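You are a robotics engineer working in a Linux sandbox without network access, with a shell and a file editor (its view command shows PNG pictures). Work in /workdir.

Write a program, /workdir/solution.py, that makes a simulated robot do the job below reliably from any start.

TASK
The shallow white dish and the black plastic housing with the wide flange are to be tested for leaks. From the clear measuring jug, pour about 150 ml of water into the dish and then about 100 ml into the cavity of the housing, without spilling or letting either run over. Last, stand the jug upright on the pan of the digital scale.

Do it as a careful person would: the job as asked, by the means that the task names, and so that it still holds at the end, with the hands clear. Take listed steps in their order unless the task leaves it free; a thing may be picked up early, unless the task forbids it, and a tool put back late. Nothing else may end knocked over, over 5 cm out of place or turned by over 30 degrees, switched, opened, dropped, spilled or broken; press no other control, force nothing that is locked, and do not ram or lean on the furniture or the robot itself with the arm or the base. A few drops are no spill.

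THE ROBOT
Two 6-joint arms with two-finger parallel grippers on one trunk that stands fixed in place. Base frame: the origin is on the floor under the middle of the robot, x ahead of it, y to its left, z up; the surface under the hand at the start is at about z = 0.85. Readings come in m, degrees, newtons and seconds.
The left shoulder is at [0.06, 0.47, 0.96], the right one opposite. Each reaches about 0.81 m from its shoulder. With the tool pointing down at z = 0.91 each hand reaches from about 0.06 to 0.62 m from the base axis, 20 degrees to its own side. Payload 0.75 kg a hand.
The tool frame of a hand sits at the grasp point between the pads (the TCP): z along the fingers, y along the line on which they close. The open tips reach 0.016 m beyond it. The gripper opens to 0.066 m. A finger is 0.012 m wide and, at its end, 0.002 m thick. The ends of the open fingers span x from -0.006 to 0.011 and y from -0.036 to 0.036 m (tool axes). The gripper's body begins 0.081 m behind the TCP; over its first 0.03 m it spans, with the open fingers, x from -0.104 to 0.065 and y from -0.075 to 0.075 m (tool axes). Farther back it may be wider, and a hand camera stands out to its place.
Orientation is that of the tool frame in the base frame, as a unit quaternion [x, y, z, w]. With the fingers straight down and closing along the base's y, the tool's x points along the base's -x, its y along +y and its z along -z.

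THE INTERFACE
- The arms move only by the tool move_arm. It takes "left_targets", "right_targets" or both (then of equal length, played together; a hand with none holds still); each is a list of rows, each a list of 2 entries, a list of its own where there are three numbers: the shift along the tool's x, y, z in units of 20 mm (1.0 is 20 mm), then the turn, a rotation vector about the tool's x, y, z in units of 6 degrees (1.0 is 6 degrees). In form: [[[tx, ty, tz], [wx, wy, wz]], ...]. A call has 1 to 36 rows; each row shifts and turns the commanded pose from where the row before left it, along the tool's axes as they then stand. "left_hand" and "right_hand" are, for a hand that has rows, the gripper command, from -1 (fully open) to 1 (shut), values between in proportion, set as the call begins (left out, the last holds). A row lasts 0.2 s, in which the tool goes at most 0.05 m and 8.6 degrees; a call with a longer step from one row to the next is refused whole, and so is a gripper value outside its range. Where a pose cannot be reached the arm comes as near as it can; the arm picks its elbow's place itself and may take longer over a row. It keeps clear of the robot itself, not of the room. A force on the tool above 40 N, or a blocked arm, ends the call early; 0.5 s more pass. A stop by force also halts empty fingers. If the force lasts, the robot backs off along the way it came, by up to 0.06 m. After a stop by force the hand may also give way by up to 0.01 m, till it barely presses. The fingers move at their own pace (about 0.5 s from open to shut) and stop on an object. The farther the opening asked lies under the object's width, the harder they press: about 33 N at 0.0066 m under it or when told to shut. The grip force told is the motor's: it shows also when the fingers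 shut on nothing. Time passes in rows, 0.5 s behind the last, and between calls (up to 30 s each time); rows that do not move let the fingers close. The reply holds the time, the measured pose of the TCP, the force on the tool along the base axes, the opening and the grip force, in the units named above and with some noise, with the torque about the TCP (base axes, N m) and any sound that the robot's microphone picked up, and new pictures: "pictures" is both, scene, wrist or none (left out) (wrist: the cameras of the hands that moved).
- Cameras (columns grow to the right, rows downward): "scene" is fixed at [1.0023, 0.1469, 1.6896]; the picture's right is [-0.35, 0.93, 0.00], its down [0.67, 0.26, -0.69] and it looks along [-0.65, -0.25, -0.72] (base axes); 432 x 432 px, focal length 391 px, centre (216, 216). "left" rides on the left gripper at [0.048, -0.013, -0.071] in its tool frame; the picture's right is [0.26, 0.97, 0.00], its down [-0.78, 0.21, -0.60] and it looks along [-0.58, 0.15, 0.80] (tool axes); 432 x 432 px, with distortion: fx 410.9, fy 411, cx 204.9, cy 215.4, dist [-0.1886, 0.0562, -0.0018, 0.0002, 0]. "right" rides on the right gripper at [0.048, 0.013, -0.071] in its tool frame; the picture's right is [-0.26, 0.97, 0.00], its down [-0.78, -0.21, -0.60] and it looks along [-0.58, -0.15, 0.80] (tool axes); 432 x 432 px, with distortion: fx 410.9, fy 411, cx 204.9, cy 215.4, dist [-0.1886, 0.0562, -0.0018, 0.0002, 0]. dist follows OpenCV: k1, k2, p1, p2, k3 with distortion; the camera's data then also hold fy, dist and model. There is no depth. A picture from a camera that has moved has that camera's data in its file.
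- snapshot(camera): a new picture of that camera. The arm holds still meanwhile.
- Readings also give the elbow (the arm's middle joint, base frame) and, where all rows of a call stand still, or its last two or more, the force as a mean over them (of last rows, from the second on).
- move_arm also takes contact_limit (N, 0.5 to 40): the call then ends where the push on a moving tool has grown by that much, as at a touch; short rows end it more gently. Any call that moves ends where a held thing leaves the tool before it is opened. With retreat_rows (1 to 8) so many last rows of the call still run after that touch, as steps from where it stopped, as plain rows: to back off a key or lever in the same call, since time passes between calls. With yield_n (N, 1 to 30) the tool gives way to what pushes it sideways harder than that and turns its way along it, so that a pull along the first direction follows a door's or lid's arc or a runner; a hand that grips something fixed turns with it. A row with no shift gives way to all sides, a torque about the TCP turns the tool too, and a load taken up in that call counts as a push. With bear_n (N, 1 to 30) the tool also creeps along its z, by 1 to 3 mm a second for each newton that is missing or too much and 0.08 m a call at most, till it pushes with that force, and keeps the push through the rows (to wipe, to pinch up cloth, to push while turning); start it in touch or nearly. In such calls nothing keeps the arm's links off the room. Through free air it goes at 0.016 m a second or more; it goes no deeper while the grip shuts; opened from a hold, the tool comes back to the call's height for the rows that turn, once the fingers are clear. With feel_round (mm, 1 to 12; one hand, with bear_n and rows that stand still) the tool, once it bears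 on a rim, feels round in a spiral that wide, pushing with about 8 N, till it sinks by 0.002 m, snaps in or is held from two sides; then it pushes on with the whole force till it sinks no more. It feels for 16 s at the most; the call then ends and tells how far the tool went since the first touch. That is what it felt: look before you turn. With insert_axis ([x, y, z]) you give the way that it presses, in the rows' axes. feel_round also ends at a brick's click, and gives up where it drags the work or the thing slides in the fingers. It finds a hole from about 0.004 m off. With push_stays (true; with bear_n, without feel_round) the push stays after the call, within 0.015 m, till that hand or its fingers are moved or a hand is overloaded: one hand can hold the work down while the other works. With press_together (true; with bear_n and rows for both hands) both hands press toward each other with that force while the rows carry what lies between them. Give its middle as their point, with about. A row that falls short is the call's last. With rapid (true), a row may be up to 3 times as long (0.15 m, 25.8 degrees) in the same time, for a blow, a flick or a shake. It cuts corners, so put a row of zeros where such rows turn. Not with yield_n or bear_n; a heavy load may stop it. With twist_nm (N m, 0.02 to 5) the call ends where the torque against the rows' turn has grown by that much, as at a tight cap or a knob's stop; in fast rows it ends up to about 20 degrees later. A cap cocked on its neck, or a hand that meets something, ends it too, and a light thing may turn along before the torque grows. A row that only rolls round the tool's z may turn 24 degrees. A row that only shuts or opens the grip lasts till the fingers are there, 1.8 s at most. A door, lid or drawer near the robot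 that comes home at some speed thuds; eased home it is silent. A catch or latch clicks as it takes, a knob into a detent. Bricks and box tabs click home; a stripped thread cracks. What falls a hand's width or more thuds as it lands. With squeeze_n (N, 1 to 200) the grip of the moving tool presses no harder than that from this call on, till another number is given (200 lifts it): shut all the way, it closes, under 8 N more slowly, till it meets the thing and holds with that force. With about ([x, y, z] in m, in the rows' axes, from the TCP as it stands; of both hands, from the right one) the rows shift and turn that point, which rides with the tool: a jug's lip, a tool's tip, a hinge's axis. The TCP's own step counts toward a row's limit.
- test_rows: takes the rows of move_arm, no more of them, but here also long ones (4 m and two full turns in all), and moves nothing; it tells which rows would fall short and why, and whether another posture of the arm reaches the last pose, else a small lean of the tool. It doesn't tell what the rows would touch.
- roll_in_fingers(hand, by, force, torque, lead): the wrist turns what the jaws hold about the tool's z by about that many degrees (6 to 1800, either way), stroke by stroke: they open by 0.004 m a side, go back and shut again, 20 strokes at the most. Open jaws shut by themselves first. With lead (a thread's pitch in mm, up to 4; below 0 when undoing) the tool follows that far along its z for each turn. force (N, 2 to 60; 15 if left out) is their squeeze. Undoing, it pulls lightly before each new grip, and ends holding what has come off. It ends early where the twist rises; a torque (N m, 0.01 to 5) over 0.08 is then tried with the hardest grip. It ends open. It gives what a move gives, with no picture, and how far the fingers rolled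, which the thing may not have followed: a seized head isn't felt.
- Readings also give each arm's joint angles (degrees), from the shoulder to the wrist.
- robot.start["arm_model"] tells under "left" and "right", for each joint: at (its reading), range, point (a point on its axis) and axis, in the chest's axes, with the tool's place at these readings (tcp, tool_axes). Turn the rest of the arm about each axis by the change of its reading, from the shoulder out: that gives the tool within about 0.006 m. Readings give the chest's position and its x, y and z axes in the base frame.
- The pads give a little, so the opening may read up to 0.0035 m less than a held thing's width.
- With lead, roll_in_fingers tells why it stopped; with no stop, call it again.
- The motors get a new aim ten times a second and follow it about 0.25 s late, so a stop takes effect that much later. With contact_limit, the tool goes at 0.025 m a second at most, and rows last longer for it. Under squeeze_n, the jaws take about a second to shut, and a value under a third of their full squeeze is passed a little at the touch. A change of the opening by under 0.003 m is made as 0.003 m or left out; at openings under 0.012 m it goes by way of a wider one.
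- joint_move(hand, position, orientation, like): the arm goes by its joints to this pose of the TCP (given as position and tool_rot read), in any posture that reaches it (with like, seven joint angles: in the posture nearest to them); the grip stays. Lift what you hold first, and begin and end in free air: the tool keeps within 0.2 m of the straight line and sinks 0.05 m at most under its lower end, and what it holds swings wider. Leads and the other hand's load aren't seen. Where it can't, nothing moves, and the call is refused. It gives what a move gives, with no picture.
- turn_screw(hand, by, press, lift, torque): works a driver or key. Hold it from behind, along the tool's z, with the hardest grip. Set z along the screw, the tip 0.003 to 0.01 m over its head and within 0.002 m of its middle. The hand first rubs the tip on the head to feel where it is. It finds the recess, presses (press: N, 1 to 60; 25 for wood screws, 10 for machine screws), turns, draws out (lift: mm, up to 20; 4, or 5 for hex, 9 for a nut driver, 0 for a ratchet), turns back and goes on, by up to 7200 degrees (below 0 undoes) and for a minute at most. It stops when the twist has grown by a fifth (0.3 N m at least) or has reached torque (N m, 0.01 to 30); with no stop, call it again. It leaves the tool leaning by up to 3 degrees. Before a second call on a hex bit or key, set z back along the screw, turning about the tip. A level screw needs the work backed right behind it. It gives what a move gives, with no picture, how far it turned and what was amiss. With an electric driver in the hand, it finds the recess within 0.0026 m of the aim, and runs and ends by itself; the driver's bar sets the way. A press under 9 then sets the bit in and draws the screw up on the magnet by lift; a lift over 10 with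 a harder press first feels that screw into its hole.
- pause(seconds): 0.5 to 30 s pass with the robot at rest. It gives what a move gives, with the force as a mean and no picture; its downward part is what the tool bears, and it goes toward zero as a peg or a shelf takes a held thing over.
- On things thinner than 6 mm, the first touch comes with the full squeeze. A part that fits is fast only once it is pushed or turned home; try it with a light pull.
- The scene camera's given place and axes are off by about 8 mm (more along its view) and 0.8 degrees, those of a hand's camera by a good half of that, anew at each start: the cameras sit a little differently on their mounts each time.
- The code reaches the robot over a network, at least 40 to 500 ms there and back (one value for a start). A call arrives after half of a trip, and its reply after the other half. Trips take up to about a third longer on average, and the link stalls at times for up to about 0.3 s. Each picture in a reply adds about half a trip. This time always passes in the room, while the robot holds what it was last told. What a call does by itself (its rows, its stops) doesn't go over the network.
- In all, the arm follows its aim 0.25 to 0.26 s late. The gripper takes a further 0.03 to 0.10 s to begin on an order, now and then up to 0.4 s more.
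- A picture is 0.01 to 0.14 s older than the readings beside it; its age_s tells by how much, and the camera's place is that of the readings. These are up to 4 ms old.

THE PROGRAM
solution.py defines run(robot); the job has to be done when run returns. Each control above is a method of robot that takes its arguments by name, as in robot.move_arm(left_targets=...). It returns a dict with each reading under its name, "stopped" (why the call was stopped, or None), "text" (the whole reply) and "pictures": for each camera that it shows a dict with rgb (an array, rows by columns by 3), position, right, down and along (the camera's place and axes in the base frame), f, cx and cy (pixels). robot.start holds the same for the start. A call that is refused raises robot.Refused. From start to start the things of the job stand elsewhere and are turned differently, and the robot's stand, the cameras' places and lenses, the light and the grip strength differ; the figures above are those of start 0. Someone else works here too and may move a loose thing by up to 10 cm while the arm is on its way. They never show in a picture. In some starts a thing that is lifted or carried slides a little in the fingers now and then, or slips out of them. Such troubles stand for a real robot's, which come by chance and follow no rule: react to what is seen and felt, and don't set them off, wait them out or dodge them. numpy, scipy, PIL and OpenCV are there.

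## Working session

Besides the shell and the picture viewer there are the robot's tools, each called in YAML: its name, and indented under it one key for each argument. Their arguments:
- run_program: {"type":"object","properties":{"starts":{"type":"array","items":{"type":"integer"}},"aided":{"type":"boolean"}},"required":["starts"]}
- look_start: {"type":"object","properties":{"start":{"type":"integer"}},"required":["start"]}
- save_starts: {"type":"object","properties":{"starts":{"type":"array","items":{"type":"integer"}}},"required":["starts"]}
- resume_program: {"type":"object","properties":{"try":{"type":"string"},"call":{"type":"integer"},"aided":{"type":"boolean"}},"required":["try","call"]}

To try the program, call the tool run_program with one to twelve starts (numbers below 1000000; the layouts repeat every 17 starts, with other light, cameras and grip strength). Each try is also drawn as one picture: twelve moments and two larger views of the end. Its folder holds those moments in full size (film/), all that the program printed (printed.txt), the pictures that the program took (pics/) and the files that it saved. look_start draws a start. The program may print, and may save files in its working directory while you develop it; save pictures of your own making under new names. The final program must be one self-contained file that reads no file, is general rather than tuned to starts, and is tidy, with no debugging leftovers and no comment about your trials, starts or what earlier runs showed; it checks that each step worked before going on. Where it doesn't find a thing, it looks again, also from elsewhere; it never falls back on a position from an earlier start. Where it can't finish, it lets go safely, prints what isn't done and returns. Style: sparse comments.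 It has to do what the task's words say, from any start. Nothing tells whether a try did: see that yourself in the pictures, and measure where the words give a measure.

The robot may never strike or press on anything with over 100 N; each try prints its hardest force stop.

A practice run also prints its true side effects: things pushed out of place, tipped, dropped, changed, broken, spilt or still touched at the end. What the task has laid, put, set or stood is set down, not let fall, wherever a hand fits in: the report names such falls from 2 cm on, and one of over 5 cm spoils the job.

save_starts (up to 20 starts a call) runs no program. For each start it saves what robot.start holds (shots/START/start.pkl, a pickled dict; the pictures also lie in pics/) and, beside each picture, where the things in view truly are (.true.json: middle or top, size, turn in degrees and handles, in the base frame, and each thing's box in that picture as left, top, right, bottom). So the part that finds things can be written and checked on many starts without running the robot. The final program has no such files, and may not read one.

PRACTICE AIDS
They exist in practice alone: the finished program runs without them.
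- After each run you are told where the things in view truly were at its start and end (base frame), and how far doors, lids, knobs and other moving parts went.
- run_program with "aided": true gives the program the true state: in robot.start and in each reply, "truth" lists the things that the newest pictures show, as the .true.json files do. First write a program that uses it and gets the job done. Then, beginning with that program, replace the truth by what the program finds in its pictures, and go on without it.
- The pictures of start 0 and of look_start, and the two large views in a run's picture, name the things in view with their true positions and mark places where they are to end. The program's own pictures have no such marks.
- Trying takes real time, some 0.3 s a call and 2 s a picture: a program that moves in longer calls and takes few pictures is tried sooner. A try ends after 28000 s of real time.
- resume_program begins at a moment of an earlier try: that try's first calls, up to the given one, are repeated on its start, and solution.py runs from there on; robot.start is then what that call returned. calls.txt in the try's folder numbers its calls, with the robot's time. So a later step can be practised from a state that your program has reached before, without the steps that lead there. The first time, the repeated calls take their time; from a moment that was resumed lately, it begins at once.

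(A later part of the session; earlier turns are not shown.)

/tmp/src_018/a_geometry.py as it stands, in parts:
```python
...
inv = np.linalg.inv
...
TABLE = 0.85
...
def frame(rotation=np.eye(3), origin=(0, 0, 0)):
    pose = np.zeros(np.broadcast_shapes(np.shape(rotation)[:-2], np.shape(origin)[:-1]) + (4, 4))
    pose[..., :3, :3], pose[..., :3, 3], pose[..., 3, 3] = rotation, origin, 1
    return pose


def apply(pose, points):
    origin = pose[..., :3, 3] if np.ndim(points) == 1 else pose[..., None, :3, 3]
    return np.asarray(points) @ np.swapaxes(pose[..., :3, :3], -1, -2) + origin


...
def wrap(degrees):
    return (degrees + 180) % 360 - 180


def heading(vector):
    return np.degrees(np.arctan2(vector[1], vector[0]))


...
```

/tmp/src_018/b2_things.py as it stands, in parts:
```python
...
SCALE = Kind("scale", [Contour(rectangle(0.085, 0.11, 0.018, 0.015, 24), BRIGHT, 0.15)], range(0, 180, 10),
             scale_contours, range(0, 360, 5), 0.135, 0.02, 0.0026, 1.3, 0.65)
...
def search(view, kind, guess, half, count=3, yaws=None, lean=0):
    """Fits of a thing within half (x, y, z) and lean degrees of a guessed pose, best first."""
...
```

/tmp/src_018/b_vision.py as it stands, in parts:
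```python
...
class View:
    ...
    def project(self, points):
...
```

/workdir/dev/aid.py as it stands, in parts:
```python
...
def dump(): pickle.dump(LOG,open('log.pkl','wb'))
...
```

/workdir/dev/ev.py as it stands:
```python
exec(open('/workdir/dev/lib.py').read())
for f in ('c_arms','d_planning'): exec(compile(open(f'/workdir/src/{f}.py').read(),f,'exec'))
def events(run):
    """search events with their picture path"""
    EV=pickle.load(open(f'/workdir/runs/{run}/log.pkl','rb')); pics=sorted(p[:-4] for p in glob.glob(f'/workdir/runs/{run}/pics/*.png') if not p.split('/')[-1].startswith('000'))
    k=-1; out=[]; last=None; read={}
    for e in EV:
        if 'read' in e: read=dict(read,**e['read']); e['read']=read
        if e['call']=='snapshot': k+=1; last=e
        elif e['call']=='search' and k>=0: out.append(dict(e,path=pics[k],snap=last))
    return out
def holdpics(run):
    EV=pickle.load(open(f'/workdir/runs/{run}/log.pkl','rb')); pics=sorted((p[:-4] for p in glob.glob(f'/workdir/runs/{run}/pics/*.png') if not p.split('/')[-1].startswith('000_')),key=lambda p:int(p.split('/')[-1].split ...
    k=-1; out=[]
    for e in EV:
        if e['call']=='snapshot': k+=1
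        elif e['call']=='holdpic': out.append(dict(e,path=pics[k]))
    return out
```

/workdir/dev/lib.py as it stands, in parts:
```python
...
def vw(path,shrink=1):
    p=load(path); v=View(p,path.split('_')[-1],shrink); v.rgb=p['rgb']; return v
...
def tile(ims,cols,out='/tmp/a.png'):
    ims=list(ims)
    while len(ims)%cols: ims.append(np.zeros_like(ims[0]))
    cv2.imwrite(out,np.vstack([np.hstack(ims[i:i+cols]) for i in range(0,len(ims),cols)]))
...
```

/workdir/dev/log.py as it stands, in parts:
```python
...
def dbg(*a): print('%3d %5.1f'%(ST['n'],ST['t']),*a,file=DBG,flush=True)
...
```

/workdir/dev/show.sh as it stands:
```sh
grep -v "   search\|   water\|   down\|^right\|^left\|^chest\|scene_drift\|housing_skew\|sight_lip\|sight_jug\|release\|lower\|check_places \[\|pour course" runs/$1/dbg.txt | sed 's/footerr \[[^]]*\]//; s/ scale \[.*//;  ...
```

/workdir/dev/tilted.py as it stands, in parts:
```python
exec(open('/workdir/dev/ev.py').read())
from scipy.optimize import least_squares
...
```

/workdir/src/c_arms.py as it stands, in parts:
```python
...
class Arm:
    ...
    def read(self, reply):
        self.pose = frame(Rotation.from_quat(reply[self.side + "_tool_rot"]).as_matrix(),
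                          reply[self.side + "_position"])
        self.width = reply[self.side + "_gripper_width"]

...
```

View /workdir/runs/024_start60/film.png

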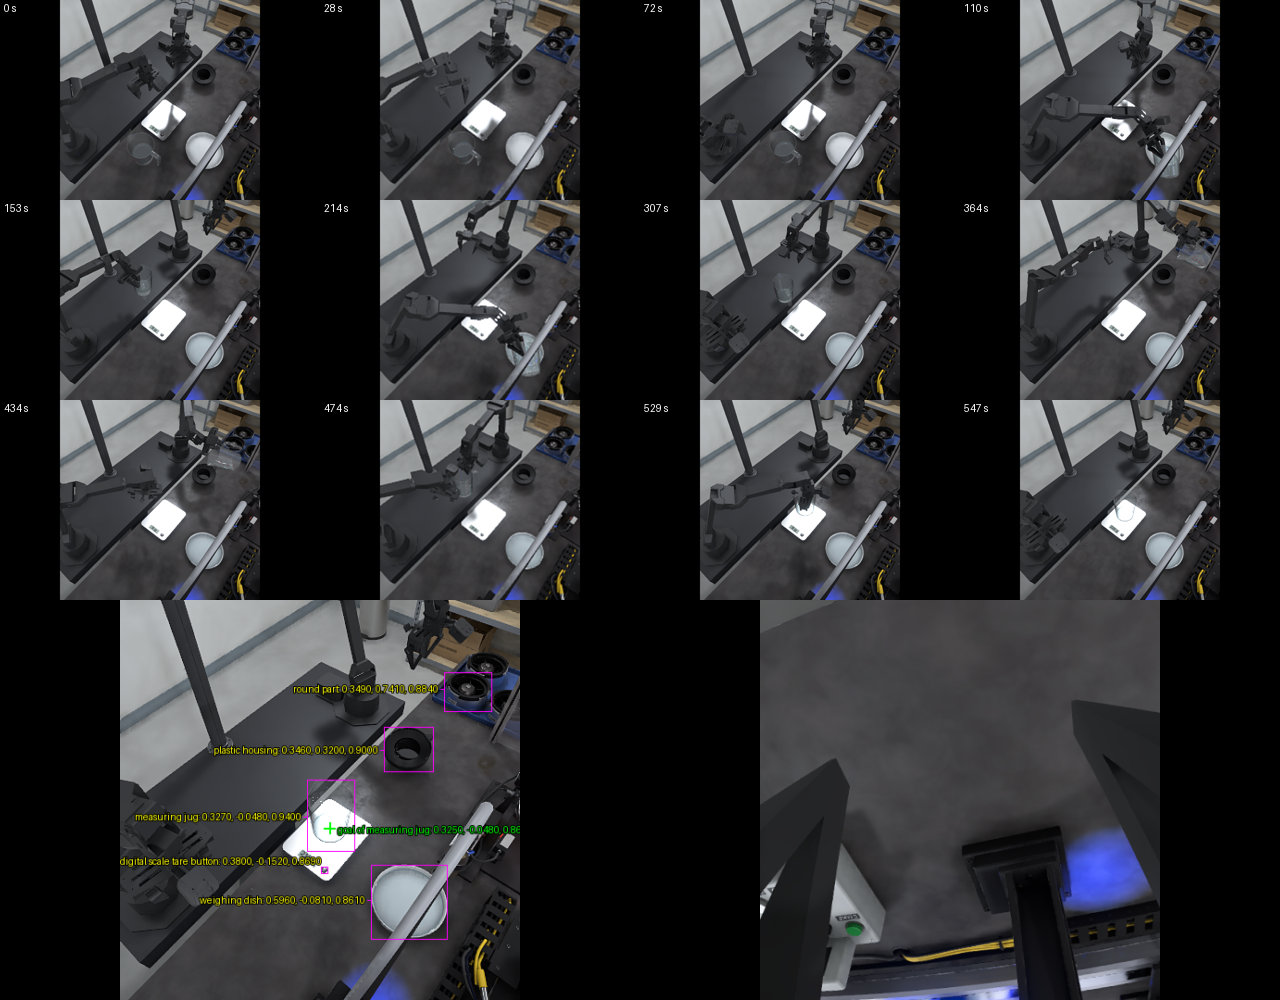

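```bash
cd /workdir && for d in runs/018_* runs/024_*; do echo -n "${d#runs/}:$(grep 'measure V=' $d/dbg.txt | tail -1 | sed 's/.*V=\([0-9.]*\).*/\1/') "; done; cat dev/weigh.py | head -30
```

```text
018_start37:91.1 018_start39:96.2 018_start40:75.4 018_start41:39.0 018_start43:334.7 018_start44:66.7 018_start45:46.6 018_start46:61.3 018_start48:78.4 018_start49:320.3 024_start51:48.8 024_start53:69.6 024_start54:82.5 024_start58:67.5 024_start60:50.9 024_start61:88.5 024_start65:56.6 024_start66:74.2 

# ---- dev calibration
def lcd(j,tag):
    pts=apply(j.places[SCALE],circle(0.03,0.018,8)+[0,-0.088,0])
    j.view('scene'); EV.append(dict(n=ST['n'],call='mark',tag='lcd '+tag,scale=j.places[SCALE]))
def weigh(j,tag):
    ease,goal=j.best_standing(apply(j.places[SCALE],PAN),[j.hold])
    if ease<0.15: return dbg('NO WEIGH',tag)
    arm=j.holder; j.make_way(j.observer.side,goal[:3,3]); j.carry(shifted(goal,0.05*UP)); j.lower(goal)
    here=arm.pose.copy(); arm.line(shifted(arm.aim,0.006*UP),0.004); arm.grip(0.04); arm.settle(here,0.002,1,2); j.robot.pause(seconds=1.5); lcd(j,tag); arm.grip(0.0)
    arm.line(shifted(arm.aim,0.065*UP),0.012); j.gauged=False; dbg('WEIGHED',tag)
def extra(j,tag):
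    inward=heading(STAND-SHOULDER[j.hold[0]]); J=j.jug(); side=j.observer.side
    for el,aw in (((25,30),(0.28,0.32)),((35,),(0.25,0.28)),((56,),(0.3,0.34))):
        pts=apply(J,np.vstack([circle(0.05,0,8),circle(0.07,RIM[2],12)]))
        for tool in j.vantages(side,pts,el,aw,lambda ways:3*ways@toward(inward))[:1]:
            try: j.look(side,tool); EV.append(dict(n=ST['n'],call='mark',tag='extra '+tag,guess=J))
            except Setback as e: dbg('extra failed',e)
_measure=Job.measure; _fill=Job.fill
def measure(self):
    first=self.volume is None
    if first: weigh(self,'0')
    _measure(self)
    if first: extra(self,'0')
def fill(self,v):
    _fill(self,v); k='1' if v.kind is DISH else '2'; extra(self,k)
    if k=='1':
        weigh(self,'1')
Job.measure=measure; Job.fill=fill
```

```bash
cd /workdir && cat > dev/lcd2.py <<'E'
exec(open('/workdir/dev/ev.py').read())
ims=[]
for run in sys.argv[1:]:
    run=run.rstrip('/').split('/')[-1]; P=sorted(glob.glob(f'/workdir/runs/{run}/pics/*scene.png'))[-1][:-4]; v=vw(P); v0=vw(f'/workdir/runs/{run}/pics/000_scene')
    fit=search(v0,SCALE,frame(origin=[0.485,-0.06,TABLE]),(0.215,0.56,0))[0]; S=fit.pose
    q=np.array([[-.05,-.07,.018],[.03,-.07,.018],[.03,-.11,.018],[-.05,-.11,.018]])
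    uv=v.project(apply(inv(v.pose)@S,q)).astype(np.float32)
    H=cv2.getPerspectiveTransform(uv,np.float32([[0,0],[240,0],[240,120],[0,120]]))
    im=cv2.warpPerspective(v.rgb[...,::-1].copy(),H,(240,120),flags=cv2.INTER_LANCZOS4); im=cv2.addWeighted(im,2.0,cv2.GaussianBlur(im,(0,0),6),-1.0,0)
    try: V=[l for l in open(f'/workdir/runs/{run}/dbg.txt') if 'measure V=' in l][-1].split('V=')[1].split()[0]
    except OSError: V=''
    cv2.putText(im,run.split('start')[1]+' '+V,(4,14),0,0.5,(0,0,255),1,cv2.LINE_AA); ims.append(im)
tile(ims,4)
E
grep -n "def tile" -A6 dev/ev.py dev/lib.py; python dev/lcd2.py runs/018_start{37,39,40,41,44,45,46,48} runs/024_*
```

```text
dev/lib.py:23:def tile(ims,cols,out='/tmp/a.png'):
dev/lib.py-24-    ims=list(ims)
dev/lib.py-25-    while len(ims)%cols: ims.append(np.zeros_like(ims[0]))
dev/lib.py-26-    cv2.imwrite(out,np.vstack([np.hstack(ims[i:i+cols]) for i in range(0,len(ims),cols)]))
dev/lib.py-27-NAMES={'jug':'measuring jug','dish':'weighing dish','housing':'plastic housing','scale':'digital scale'}
dev/lib.py-28-def truth_of(things,name):
dev/lib.py-29-    t=[x for x in things if x['name']==NAMES[name]]
```

View /tmp/v.png

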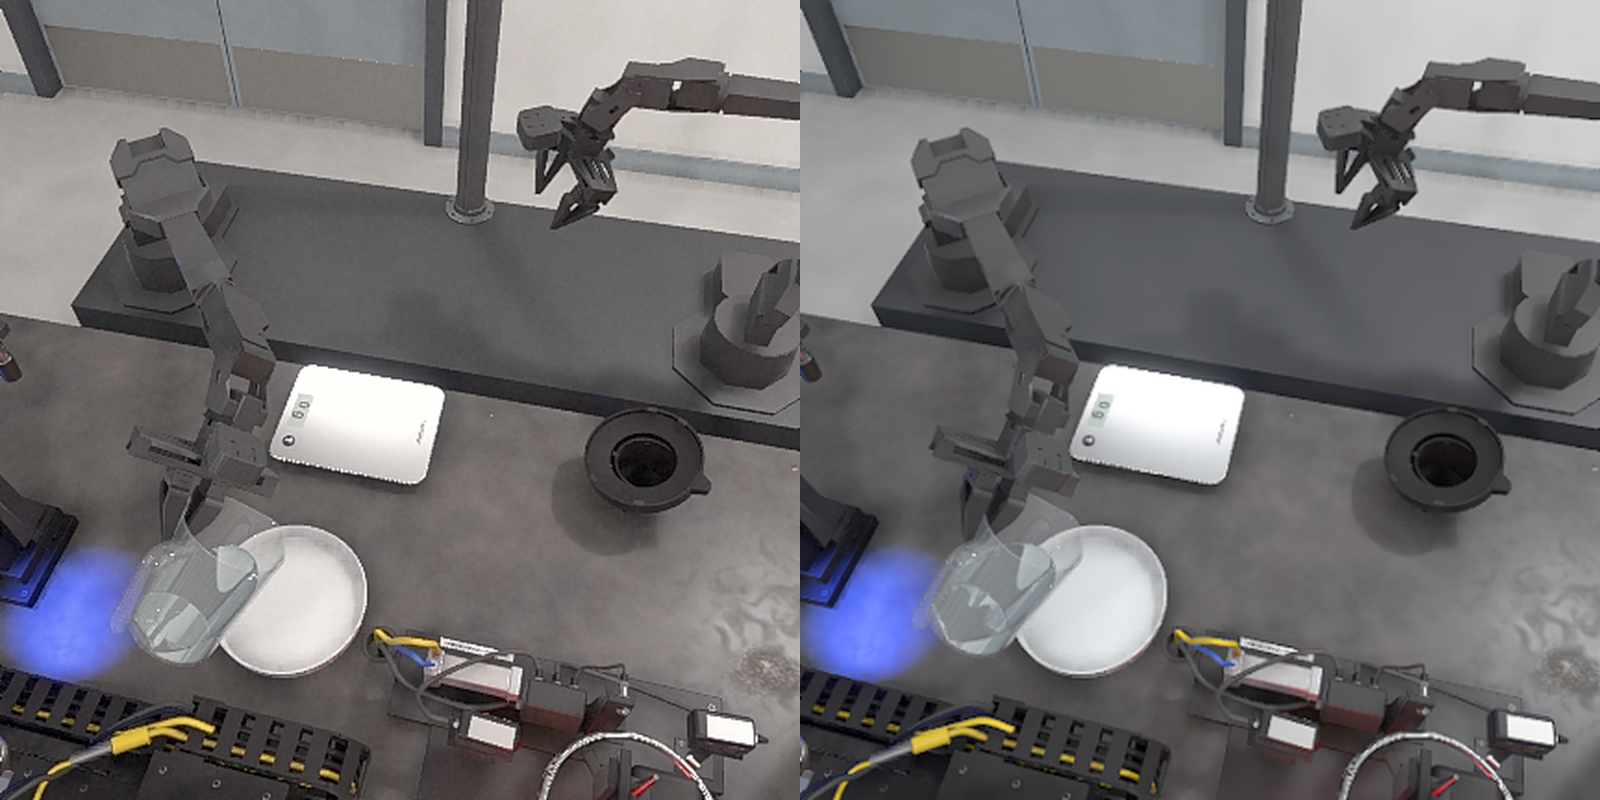

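View /tmp/a.png

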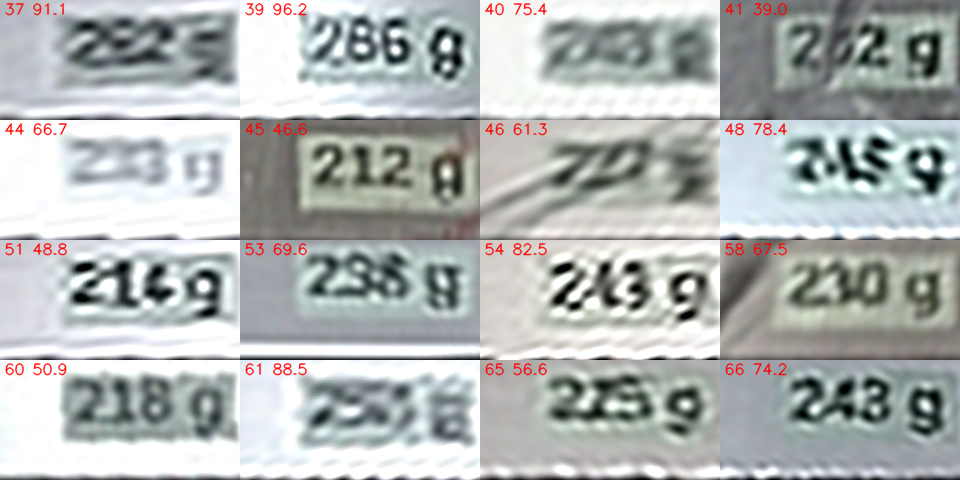

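```bash
cd /workdir && awk '/release/{c++} c>=1' runs/024_start65/dbg.txt | head -42 | cut -c1-150; sh dev/show.sh 024_start54 | grep "measure\|plan" | head -5 | cut -c1-150
```

```text
 88 149.1 release [-6.1  9.1]
 91 156.7    search left jug q [0.69, 0.68] off [  4.3 -22.    2.6] rot [-0.7  5.2 28.8]
 91 156.7    water V 155.8 slope [0. 0.] sup [ 83.  67. 100.  50.]
 91 156.7 sight_jug (True, array([ -6.5, -10. ]), 'z 833.7')
 91 156.7 pick ('left', 35, 0)  scale [-1.5 -3. ] dish [-7.7 -2. ] housing [-1.4 -5.2] jug [ -6.5 -10. ]
 94 168.6    search left jug q [0.7, 0.69] off [ 6.1 -3.1  1.2] rot [-0.4  7.9 -6. ]
 94 168.6    water V 134.3 slope [ 0. -0.] sup [99.  0. 53.  0.]
 94 168.6    water V 134.1 slope [-0. -0.] sup [100.   0.  54.   0.]
 94 168.6    water V 463.1 slope [ 0. -0.] sup [100. 100.   8.  16.]
 94 168.6 sight_jug (True, array([  2.6, -19.9]), 'z 838.0')
 94 168.6 pick ('left', 35, 0)  scale [-1.5 -3. ] dish [-7.7 -2. ] housing [-1.4 -5.2] jug [  2.6 -19.9]
 96 175.9    search left jug q [0.85, 0.85] off [ 3.2  5.  -2.3] rot [ -0.    3.2 -65.8]
 96 175.9    water V 164.2 slope [ 0. -0.] sup [ 84. 100.  90.  92.]
 96 175.9 sight_jug (True, array([  3.3, -14. ]), 'z 834.8')
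 96 175.9 pick ('left', -35, 0)  scale [-1.5 -3. ] dish [-7.7 -2. ] housing [-1.4 -5.2] jug [  3.3 -14. ]
 98 183.5    search left jug q [0.62, 0.61] off [-5.  -2.6  5.7] rot [  0.2   4.2 -29.1]
 98 183.5    water V 174.6 slope [ 0. -0.] sup [ 72.  33. 100.  67.]
 98 183.5 sight_jug (True, array([ -2.7, -13. ]), 'z 838.0')
 98 183.5 pick ('left', 35, 12)  scale [-1.5 -3. ] dish [-7.7 -2. ] housing [-1.4 -5.2] jug [ -2.7 -13. ]
100 187.6    search left jug q [0.83, 0.82] off [ 0.2  0.2 -1.9] rot [-3.   3.9 24.8]
100 187.6    water V 154.5 slope [0. 0.] sup [ 96.   0. 100.  33.]
100 187.6 sight_jug (True, array([-6.4, -9.8]), 'z 833.5')
101 187.6    search scene jug q [0.87, 0.86] off [ 12.8  22.5 -12.7] rot [-0.5  0.4  2.7]
101 187.6 scene_drift [29.  14.3  0. ]
104 193.5    search scene jug q [0.78, 0.2] off [ 13.4  22.1 -12.1] rot [-0.5  0.3  2.9]
104 193.5 scene_drift [28.7 14.4  0. ]
108 202.1 pick ('left', 35, 12) read tilt 0.1 w 0.0024 | true tilt 4 rot [-1.8 -3.5 -0.7] liperr [ -0.9   7.2 -16.6] footerr [ -0.2  17.3 -11.9] scale
112 210.2    search right jug q [0.92, 0.62] off [  5.2  17.3 -18.4] rot [ 2.7 -2.4  0.2]
112 210.2    water V 152.5 slope [-2.6 -5.7] sup [ 93.  93.  93. 100.]
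114 213.6    search right jug q [0.86, 0.86] off [  4.6  17.8 -22.8] rot [ 2.4 -1.5  0. ]
114 213.6    water V 156.7 slope [-4.3 -3.6] sup [87. 81. 76. 92.]
116 218.1    search right jug q [0.66, 0.34] off [  5.   19.1 -10.3] rot [ 3.3 -3.   1.1]
116 218.1    water V 152.6 slope [-3.6 -4.7] sup [ 60. 100.  83. 100.]
116 218.1 measure V=152.6 read tilt 5.8 w 0.0024 | true tilt 4 rot [-0.8  2.7 -1. ] liperr [ 0.7 14.7 -3.8] footerr [ 0.1  7.5 -7.6] grip [ 0.3 -0.4 -
116 218.1 plan course 230 off [0. 0.] merit 0.80 onset 67.7 goal 75.1 lag -5.0
118 224.4 check_places [-10.7 -10.3] read tilt 57.2 w 0.0024 | true tilt 51 rot [ 6.5  6.6 -1.4] liperr [ 5.6 13.4 -7.2] footerr [ -8.4  20.4 -24.9]
126 233.6 housing_skew scene [0. 0. 0.]
126 233.6 housing_skew right [-1.1 -0.   0.3]
126 233.6 sight_lip az 133 el 35 s 0.81 az 46 el 32 s 0.83 | joint 0.80 0.82 cos 0.34
126 233.6 lip_error [-14.   4.  -8.] true [-8.6  5.2 -6.8]
134 244.5 housing_skew scene [0. 0. 0.]
134 244.5 housing_skew right [-1.2 -0.1  0.3]
 18 41.2 measure V=334.0 rt 2.8 w 0.0027 tt 1 liperr [-6.5 2.8 2.2] grip [-0.4 -0.6 0. ] [-0.7 -2.6 0.7]
 18 41.2 plan course 150 off [0. 0.] merit 0.62 onset 58.3 goal 65.9 lag -5.0
 71 95.8 measure V=332.8 rt 5.6 w 0.0027 tt 6 liperr [-7. 2.5 0.9] grip [-1.7 -0.7 10.1] [-5.8 0.6 0.9]
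101 149.7 measure V=331.2 rt 3.0 w 0.0027 tt 1 liperr [-7.2 0.5 7.3] grip [-0.5 -0.7 0. ] [ 0.3 -2.5 0.9]
101 149.7 plan course 160 off [-40.6 -25.6] merit 0.49 onset 58.4 goal 65.9 lag -5.0
```

```bash
cd /workdir && cat dev/ev.py; sed -n 1,97p src/b2_things.py
```

```text
exec(open('/workdir/dev/lib.py').read())
for f in ('c_arms','d_planning'): exec(compile(open(f'/workdir/src/{f}.py').read(),f,'exec'))
def events(run):
    """search events with their picture path"""
    EV=pickle.load(open(f'/workdir/runs/{run}/log.pkl','rb')); pics=sorted(p[:-4] for p in glob.glob(f'/workdir/runs/{run}/pics/*.png') if not p.split('/')[-1].startswith('000'))
    k=-1; out=[]; last=None; read={}
    for e in EV:
        if 'read' in e: read=dict(read,**e['read']); e['read']=read
        if e['call']=='snapshot': k+=1; last=e
        elif e['call']=='search' and k>=0: out.append(dict(e,path=pics[k],snap=last))
    return out
def holdpics(run):
    EV=pickle.load(open(f'/workdir/runs/{run}/log.pkl','rb')); pics=sorted((p[:-4] for p in glob.glob(f'/workdir/runs/{run}/pics/*.png') if not p.split('/')[-1].startswith('000_')),key=lambda p:int(p.split('/')[-1].split('_')[0]))
    k=-1; out=[]
    for e in EV:
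        if e['call']=='snapshot': k+=1
        elif e['call']=='holdpic': out.append(dict(e,path=pics[k]))
    return out


# ---------------------------------------------------------------- things

RIM, LIP = np.array([0, 0, 0.144]), np.array([-0.071, 0, 0.144])
FLOOR, FLOOR_RADIUS, TAPER = 0.003, 0.0487, 0.068
PAN = np.array([0, 0.018, 0.018])
FLANGE = frame(rot_y(14.3), [0, 0, 0.076])
RING = circle(1.0, 0.0, 72)
SPOUT = 0.0116 * np.exp(-(np.arccos(-RING[:, 0]) / 0.3) ** 2)
RIM_LINE = RING * (0.059 + SPOUT)[:, None] + RIM
NEAR_LIP = RIM_LINE[26:47:2]


def ring(radius, z):
    return RING * radius + [0, 0, z]


SHELL = [ring(0.0497, 0), ring(0.0563, 0.1), RIM_LINE]


def rectangle(x, y, z, corner, count):
    """A loop of evenly spaced points with half sides x and y."""
    arcs = circle(corner, z, 32)
    arcs[:, :2] += np.sign(circle(1, 0, 32) @ rot_z(-1))[:, :2] * [x - corner, y - corner]
    arcs = np.vstack([arcs, arcs[:1]])
    length = np.r_[0, np.cumsum(norm(np.diff(arcs, axis=0), axis=1))]
    at = (np.arange(count) + 0.5) / count * length[-1]
    return np.stack([np.interp(at, length, column) for column in arcs.T], 1)


def facing(eye):
    return RING[:, :2] @ unit(eye[:2])


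def rim_contours(eye):
    return [Contour(RIM_LINE, RIDGE, 0.025)]


def water_contours(eye, level, slope_x=0.0, slope_y=0.0):
    z = level + (FLOOR_RADIUS + TAPER * (level - FLOOR)) * (RING[:, :2] @ [slope_x, slope_y])
    edge = RING * (FLOOR_RADIUS + TAPER * (z - FLOOR))[:, None] + np.outer(z, [0, 0, 1])
    return [Contour(edge, MATT, 0.025, facing(eye) < -0.3), Contour(edge, DARK, 0.025, facing(eye) > 0.5)]


def floor_contours(eye):
    return [Contour(ring(FLOOR_RADIUS, FLOOR), BRIGHT, 0.025, facing(eye) > 0.4)]


def jug_contours(eye, *water):
    return rim_contours(eye) + floor_contours(eye) + water_contours(eye, *water)


def weighed_contours(eye):
    return rim_contours(eye) + [Contour(SHELL[0], DARK, 0.05, facing(eye) > -0.2)]


def dish_contours(eye):
    wall_shows = RING[:, :2] @ eye[:2] - 0.094 > 0.27 * (eye[2] - 0.022)
    return [Contour(np.where(wall_shows[:, None], ring(0.088, 0), ring(0.094, 0.022)), BRIGHT, 0.3)]


def housing_contours(eye, every=1):
    return [Contour(apply(FLANGE, ring(0.04, -0.005)[::every]), DARK, 0.12),
            Contour(apply(FLANGE, ring(0.0677, 0)[::every]), BRIGHT, 0.06)]


def scale_contours(eye):
    return [Contour(rectangle(0.085, 0.11, 0.018, 0.015, 72), BRIGHT, 0.15),
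            Contour(circle(0.009, 0.018, 16) + [0.055, -0.086, 0], DARK, 0.15)]


@dataclass(eq=False)
class Kind:
    """How a thing is looked for: a rough outline with its yaws, then its contours with theirs."""
    name: str
    outline: list
    rough_yaws: range
    contours: object
    yaws: range
    radius: float
    top: float
    pixel: float
    tolerance: float
    sure: float


JUG = Kind("jug", [Contour(circle(0.06, RIM[2], 24), RIDGE, 0.025)], range(1),
           rim_contours, range(0, 360, 8), 0.105, 0.146, 0.0007, 1.2, 0.62)
WEIGHED = replace(JUG, outline=JUG.outline + [Contour(SHELL[0][::4], DARK, 0.05)], contours=weighed_contours,
                  pixel=0.001, tolerance=1.5, sure=0.5)
DISH = Kind("dish", [Contour(circle(0.093, 0.018, 24), BRIGHT, 0.3)], range(1),
            dish_contours, range(1), 0.095, 0.022, 0.0026, 2.0, 0.55)
HOUSING = Kind("housing", housing_contours(None, 4), range(0, 360, 45),
               housing_contours, range(0, 360, 15), 0.085, 0.1, 0.002, 1.5, 0.6)
SCALE = Kind("scale", [Contour(rectangle(0.085, 0.11, 0.018, 0.015, 24), BRIGHT, 0.15)], range(0, 180, 10),
             scale_contours, range(0, 360, 5), 0.135, 0.02, 0.0026, 1.3, 0.65)
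```

```bash
cd /workdir && sed -n 106,175p src/b2_things.py
```

```text
def varied(pose, top, cells):
    """Poses shifted by the first three columns, then yawed and leant about their top by the rest."""
    pivot = frame(origin=[0, 0, top])
    turns = frame(rot_x(cells[:, 4]) @ rot_y(cells[:, 5]) @ rot_z(cells[:, 3]))
    return shifted(pose @ pivot @ turns @ inv(pivot), cells[:, :3])


def search(view, kind, guess, half, count=3, yaws=None, lean=0):
    """Fits of a thing within half (x, y, z) and lean degrees of a guessed pose, best first."""
    eye, free = view.pose[:3, 3], view.camera != "scene"
    away = norm(apply(guess, [0, 0, kind.top]) - eye)
    view = view.scaled(kind.pixel, away)
    step = 4.5 * away / view.focal[0]
    deep = 18 * step * away
    cells = grid(around(half[0], step), around(half[1], step), around(free * half[2], deep),
                 kind.rough_yaws, around(lean, 5), around(lean, 5))
    roughs = varied(guess, kind.top, cells)
    near = grid(around(step, step / 2), around(step, step / 2), around(free * deep / 2, deep / 2),
                yaws or kind.yaws, *[around(min(lean, 3), 3)] * 2)
    found = []
    for rough in roughs[peaks(scan(view, kind.outline, roughs), cells * [1, 1, 0.6, 0, 0.002, 0.002], count, 0.02)]:
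        ray = unit(apply(rough, [0, 0, kind.top]) - eye)
        poses = shifted(varied(rough, kind.top, near * [1, 1, 0, 1, 1, 1]), near[:, 2:3] * ray)
        scores = scan(view, kind.contours(apply(inv(rough), eye)), poses, 2)
        fits = [refine(view, kind.contours, pose, pose, *((3.0, 0.03) if free else (0.5, 0.01)),
                       tolerance=kind.tolerance) for pose in poses[peaks(scores, toward(near[:, 3]), 4, 0.15)]]
        found.append(max(fits, key=lambda fit: fit.quality))
    return sorted(found, key=lambda fit: -fit.quality)


def fit_water(rim, steepest):
    """From a fitted rim, the whole jug with its level and the slope of the water in it."""
    view, eye = rim.view, apply(inv(rim.pose), rim.view.pose[:3, 3])
    leans = grid([0], [0], [0], [0], around(3, 0.5), around(3, 0.5))
    poses = varied(rim.pose, RIM[2], leans)
    floors = scan(view, floor_contours(eye), poses, 1) - 0.005 * np.sum(leans ** 2, 1)
    levels = np.arange(FLOOR + 0.002, 0.085, 0.0012)
    slopes = grid([0], [0], [0], [0], around(steepest, 2), around(steepest, 2))
    cells = grid(levels, np.tan(np.radians(around(steepest, 2))), np.tan(np.radians(around(steepest, 2))))
    fits = []
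    for pose in poses[peaks(floors, leans, 2, 1.2)]:
        water = np.concatenate([scan(view, water_contours(eye, z), varied(pose, z, slopes), 1) for z in levels])
        for level, across, along in cells[peaks(water, cells * [1, 0.04, 0.04], 2, 0.003)]:
            sd = 0.002 + 0.01 * steepest
            fits.append(refine(view, jug_contours, pose, rim.pose, 3.0, shape=(level, -along, across),
                               shape_sd=(0.01, sd, sd), reaches=(3, 3, 2, 2, 1.5, 1.5)))
    return max(fits, key=lambda fit: fit.support.sum())


def silhouette(view, jug):
    mask = np.zeros(view.gray.shape, np.uint8)
    for rings in zip(SHELL, SHELL[1:]):
        corners = view.locate(apply(jug, np.vstack(rings)))
        cv2.fillConvexPoly(mask, cv2.convexHull(np.rint(16 * corners).astype(np.int32)), 1, shift=4)
    return mask


def brightened(before, after, point):
    """1 where glass has come into the picture, 0 where not, a half where that would not show."""
    shift = np.subtract(*(view.locate(point) for view in (after, before)))
    old = cv2.warpAffine(before.gray, np.c_[np.eye(2), shift], before.gray.shape[::-1], borderMode=cv2.BORDER_REPLICATE)
    change = cv2.GaussianBlur(after.gray - old, (0, 0), 0.8)
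    glass = np.clip((change - np.median(change) - 0.04) / 0.08, 0, 1)
    blind = (old > np.median(old) + 0.6) | (after.free == 0)
    return np.where(blind, np.maximum(glass, 0.5), glass).astype(np.float32)


def lip_chart(views, jugs, hand):
    """How well each pixel suits the lip, from two pictures between which the jug has come forward."""
    view, lip = views[1], apply(jugs[1], LIP)
```

```bash
cd /workdir && cat > /tmp/yaw.py <<'E'
exec(open('/workdir/dev/ev.py').read())
S=[]
for run in sorted(glob.glob('/workdir/runs/01[248]_*')+glob.glob('/workdir/runs/024_*')):
    run=run.split('/')[-1]
    for e in events(run):
        if e['kind']=='jug' and e['cam']!='scene' and tuple(e['half'])[0] in(0.07,0.15):
            T=e['snap']['truth']; T=T['things'] if isinstance(T,dict) else T; t=[x for x in T if x['name']=='measuring jug']
            if not t or t[0].get('tilt',0)>5: continue
            h=heading(np.array(t[0]['handles'][0])-t[0]['centre'])
            S.append(dict(run=run,path=e['path'],guess=e['guess'],half=e['half'],yaw=h,err=wrap(heading(e['pose'][:3,0])-h),prior=wrap(heading(e['guess'][:3,0])-h),q=e['q'],pose=e['pose'],n=e['n']))
pickle.dump(S,open('/tmp/yaws.pkl','wb'))
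err=np.array([s['err'] for s in S]); print(len(S),np.percentile(np.abs(err),[50,75,90,95]))
for s in S:
    if abs(s['err'])>7: print(s['run'],s['n'],s['path'][-9:],'err %.0f prior %.0f q %.2f'%(s['err'],s['prior'],s['q']))
print('prior err',np.percentile(np.abs([s['prior'] for s in S]),[50,75,90,95]))
E
python /tmp/yaw.py
```

```text
218 [  2.627    5.1604  88.175  111.0636]
014_start20 299 334_right err 123 prior -31 q 0.66
014_start20 302 337_right err -108 prior 123 q 0.49
014_start20 304 339_right err -163 prior 123 q 0.83
014_start20 306 341_right err 21 prior -163 q 0.23
014_start20 308 343_right err -86 prior -163 q 0.29
014_start20 310 345_right err 52 prior -31 q 0.61
014_start20 312 348_right err 125 prior -31 q 0.60
014_start20 343 379_right err 94 prior -27 q 0.74
014_start20 346 382_right err 94 prior 94 q 0.59
014_start20 348 384_right err 94 prior 94 q 0.79
014_start20 350 386_right err 117 prior 94 q 0.67
014_start20 357 393_right err 122 prior 117 q 0.59
014_start20 359 395_right err 148 prior 117 q 0.86
014_start20 361 397_right err -179 prior 148 q 0.21
014_start20 363 399_right err 162 prior 148 q 0.10
014_start20 365 401_right err 69 prior -27 q 0.53
014_start20 367 403_right err 68 prior -27 q 0.66
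014_start20 369 406_right err 85 prior 68 q 0.64
014_start20 378 415_right err 93 prior 63 q 0.88
014_start20 380 417_right err -111 prior 93 q 0.38
014_start20 382 419_right err 52 prior 93 q 0.34
014_start20 384 421_right err 82 prior -49 q 0.55
014_start20 386 423_right err -107 prior -49 q 0.65
014_start20 388 426_right err -105 prior -107 q 0.35
014_start20 392 430_right err 86 prior -49 q 0.51
014_start20 394 432_right err -106 prior -49 q 0.59
014_start20 427 465_right err 71 prior -48 q 0.71
014_start20 432 470_right err -70 prior -4 q 0.47
014_start20 434 472_right err 156 prior -4 q 0.52
014_start20 436 474_right err 54 prior -48 q 0.61
014_start20 468 506_right err 76 prior -41 q 0.74
014_start20 473 511_right err -107 prior -5 q 0.50
014_start20 475 513_right err -136 prior -5 q 0.38
014_start20 477 515_right err 107 prior -41 q 0.61
014_start20 481 519_right err -62 prior -2 q 0.46
014_start20 489 528_right err -29 prior -2 q 0.56
014_start20 493 532_right err -44 prior -2 q 0.69
014_start25 79 /098_left err -61 prior -3 q 0.63
014_start31 231 261_right err 8 prior -18 q 0.70
018_start48 3 /003_left err -113 prior 72 q 0.66
018_start48 5 /006_left err 76 prior 72 q 0.63
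024_start60 33 040_right err 8 prior 1 q 0.55
024_start65 91 /108_left err 30 prior 1 q 0.69
024_start65 94 /112_left err 34 prior 40 q 0.70
024_start65 98 /117_left err -26 prior 3 q 0.62
prior err [ 2.5016  8.5365 69.0326 95.2186]
```

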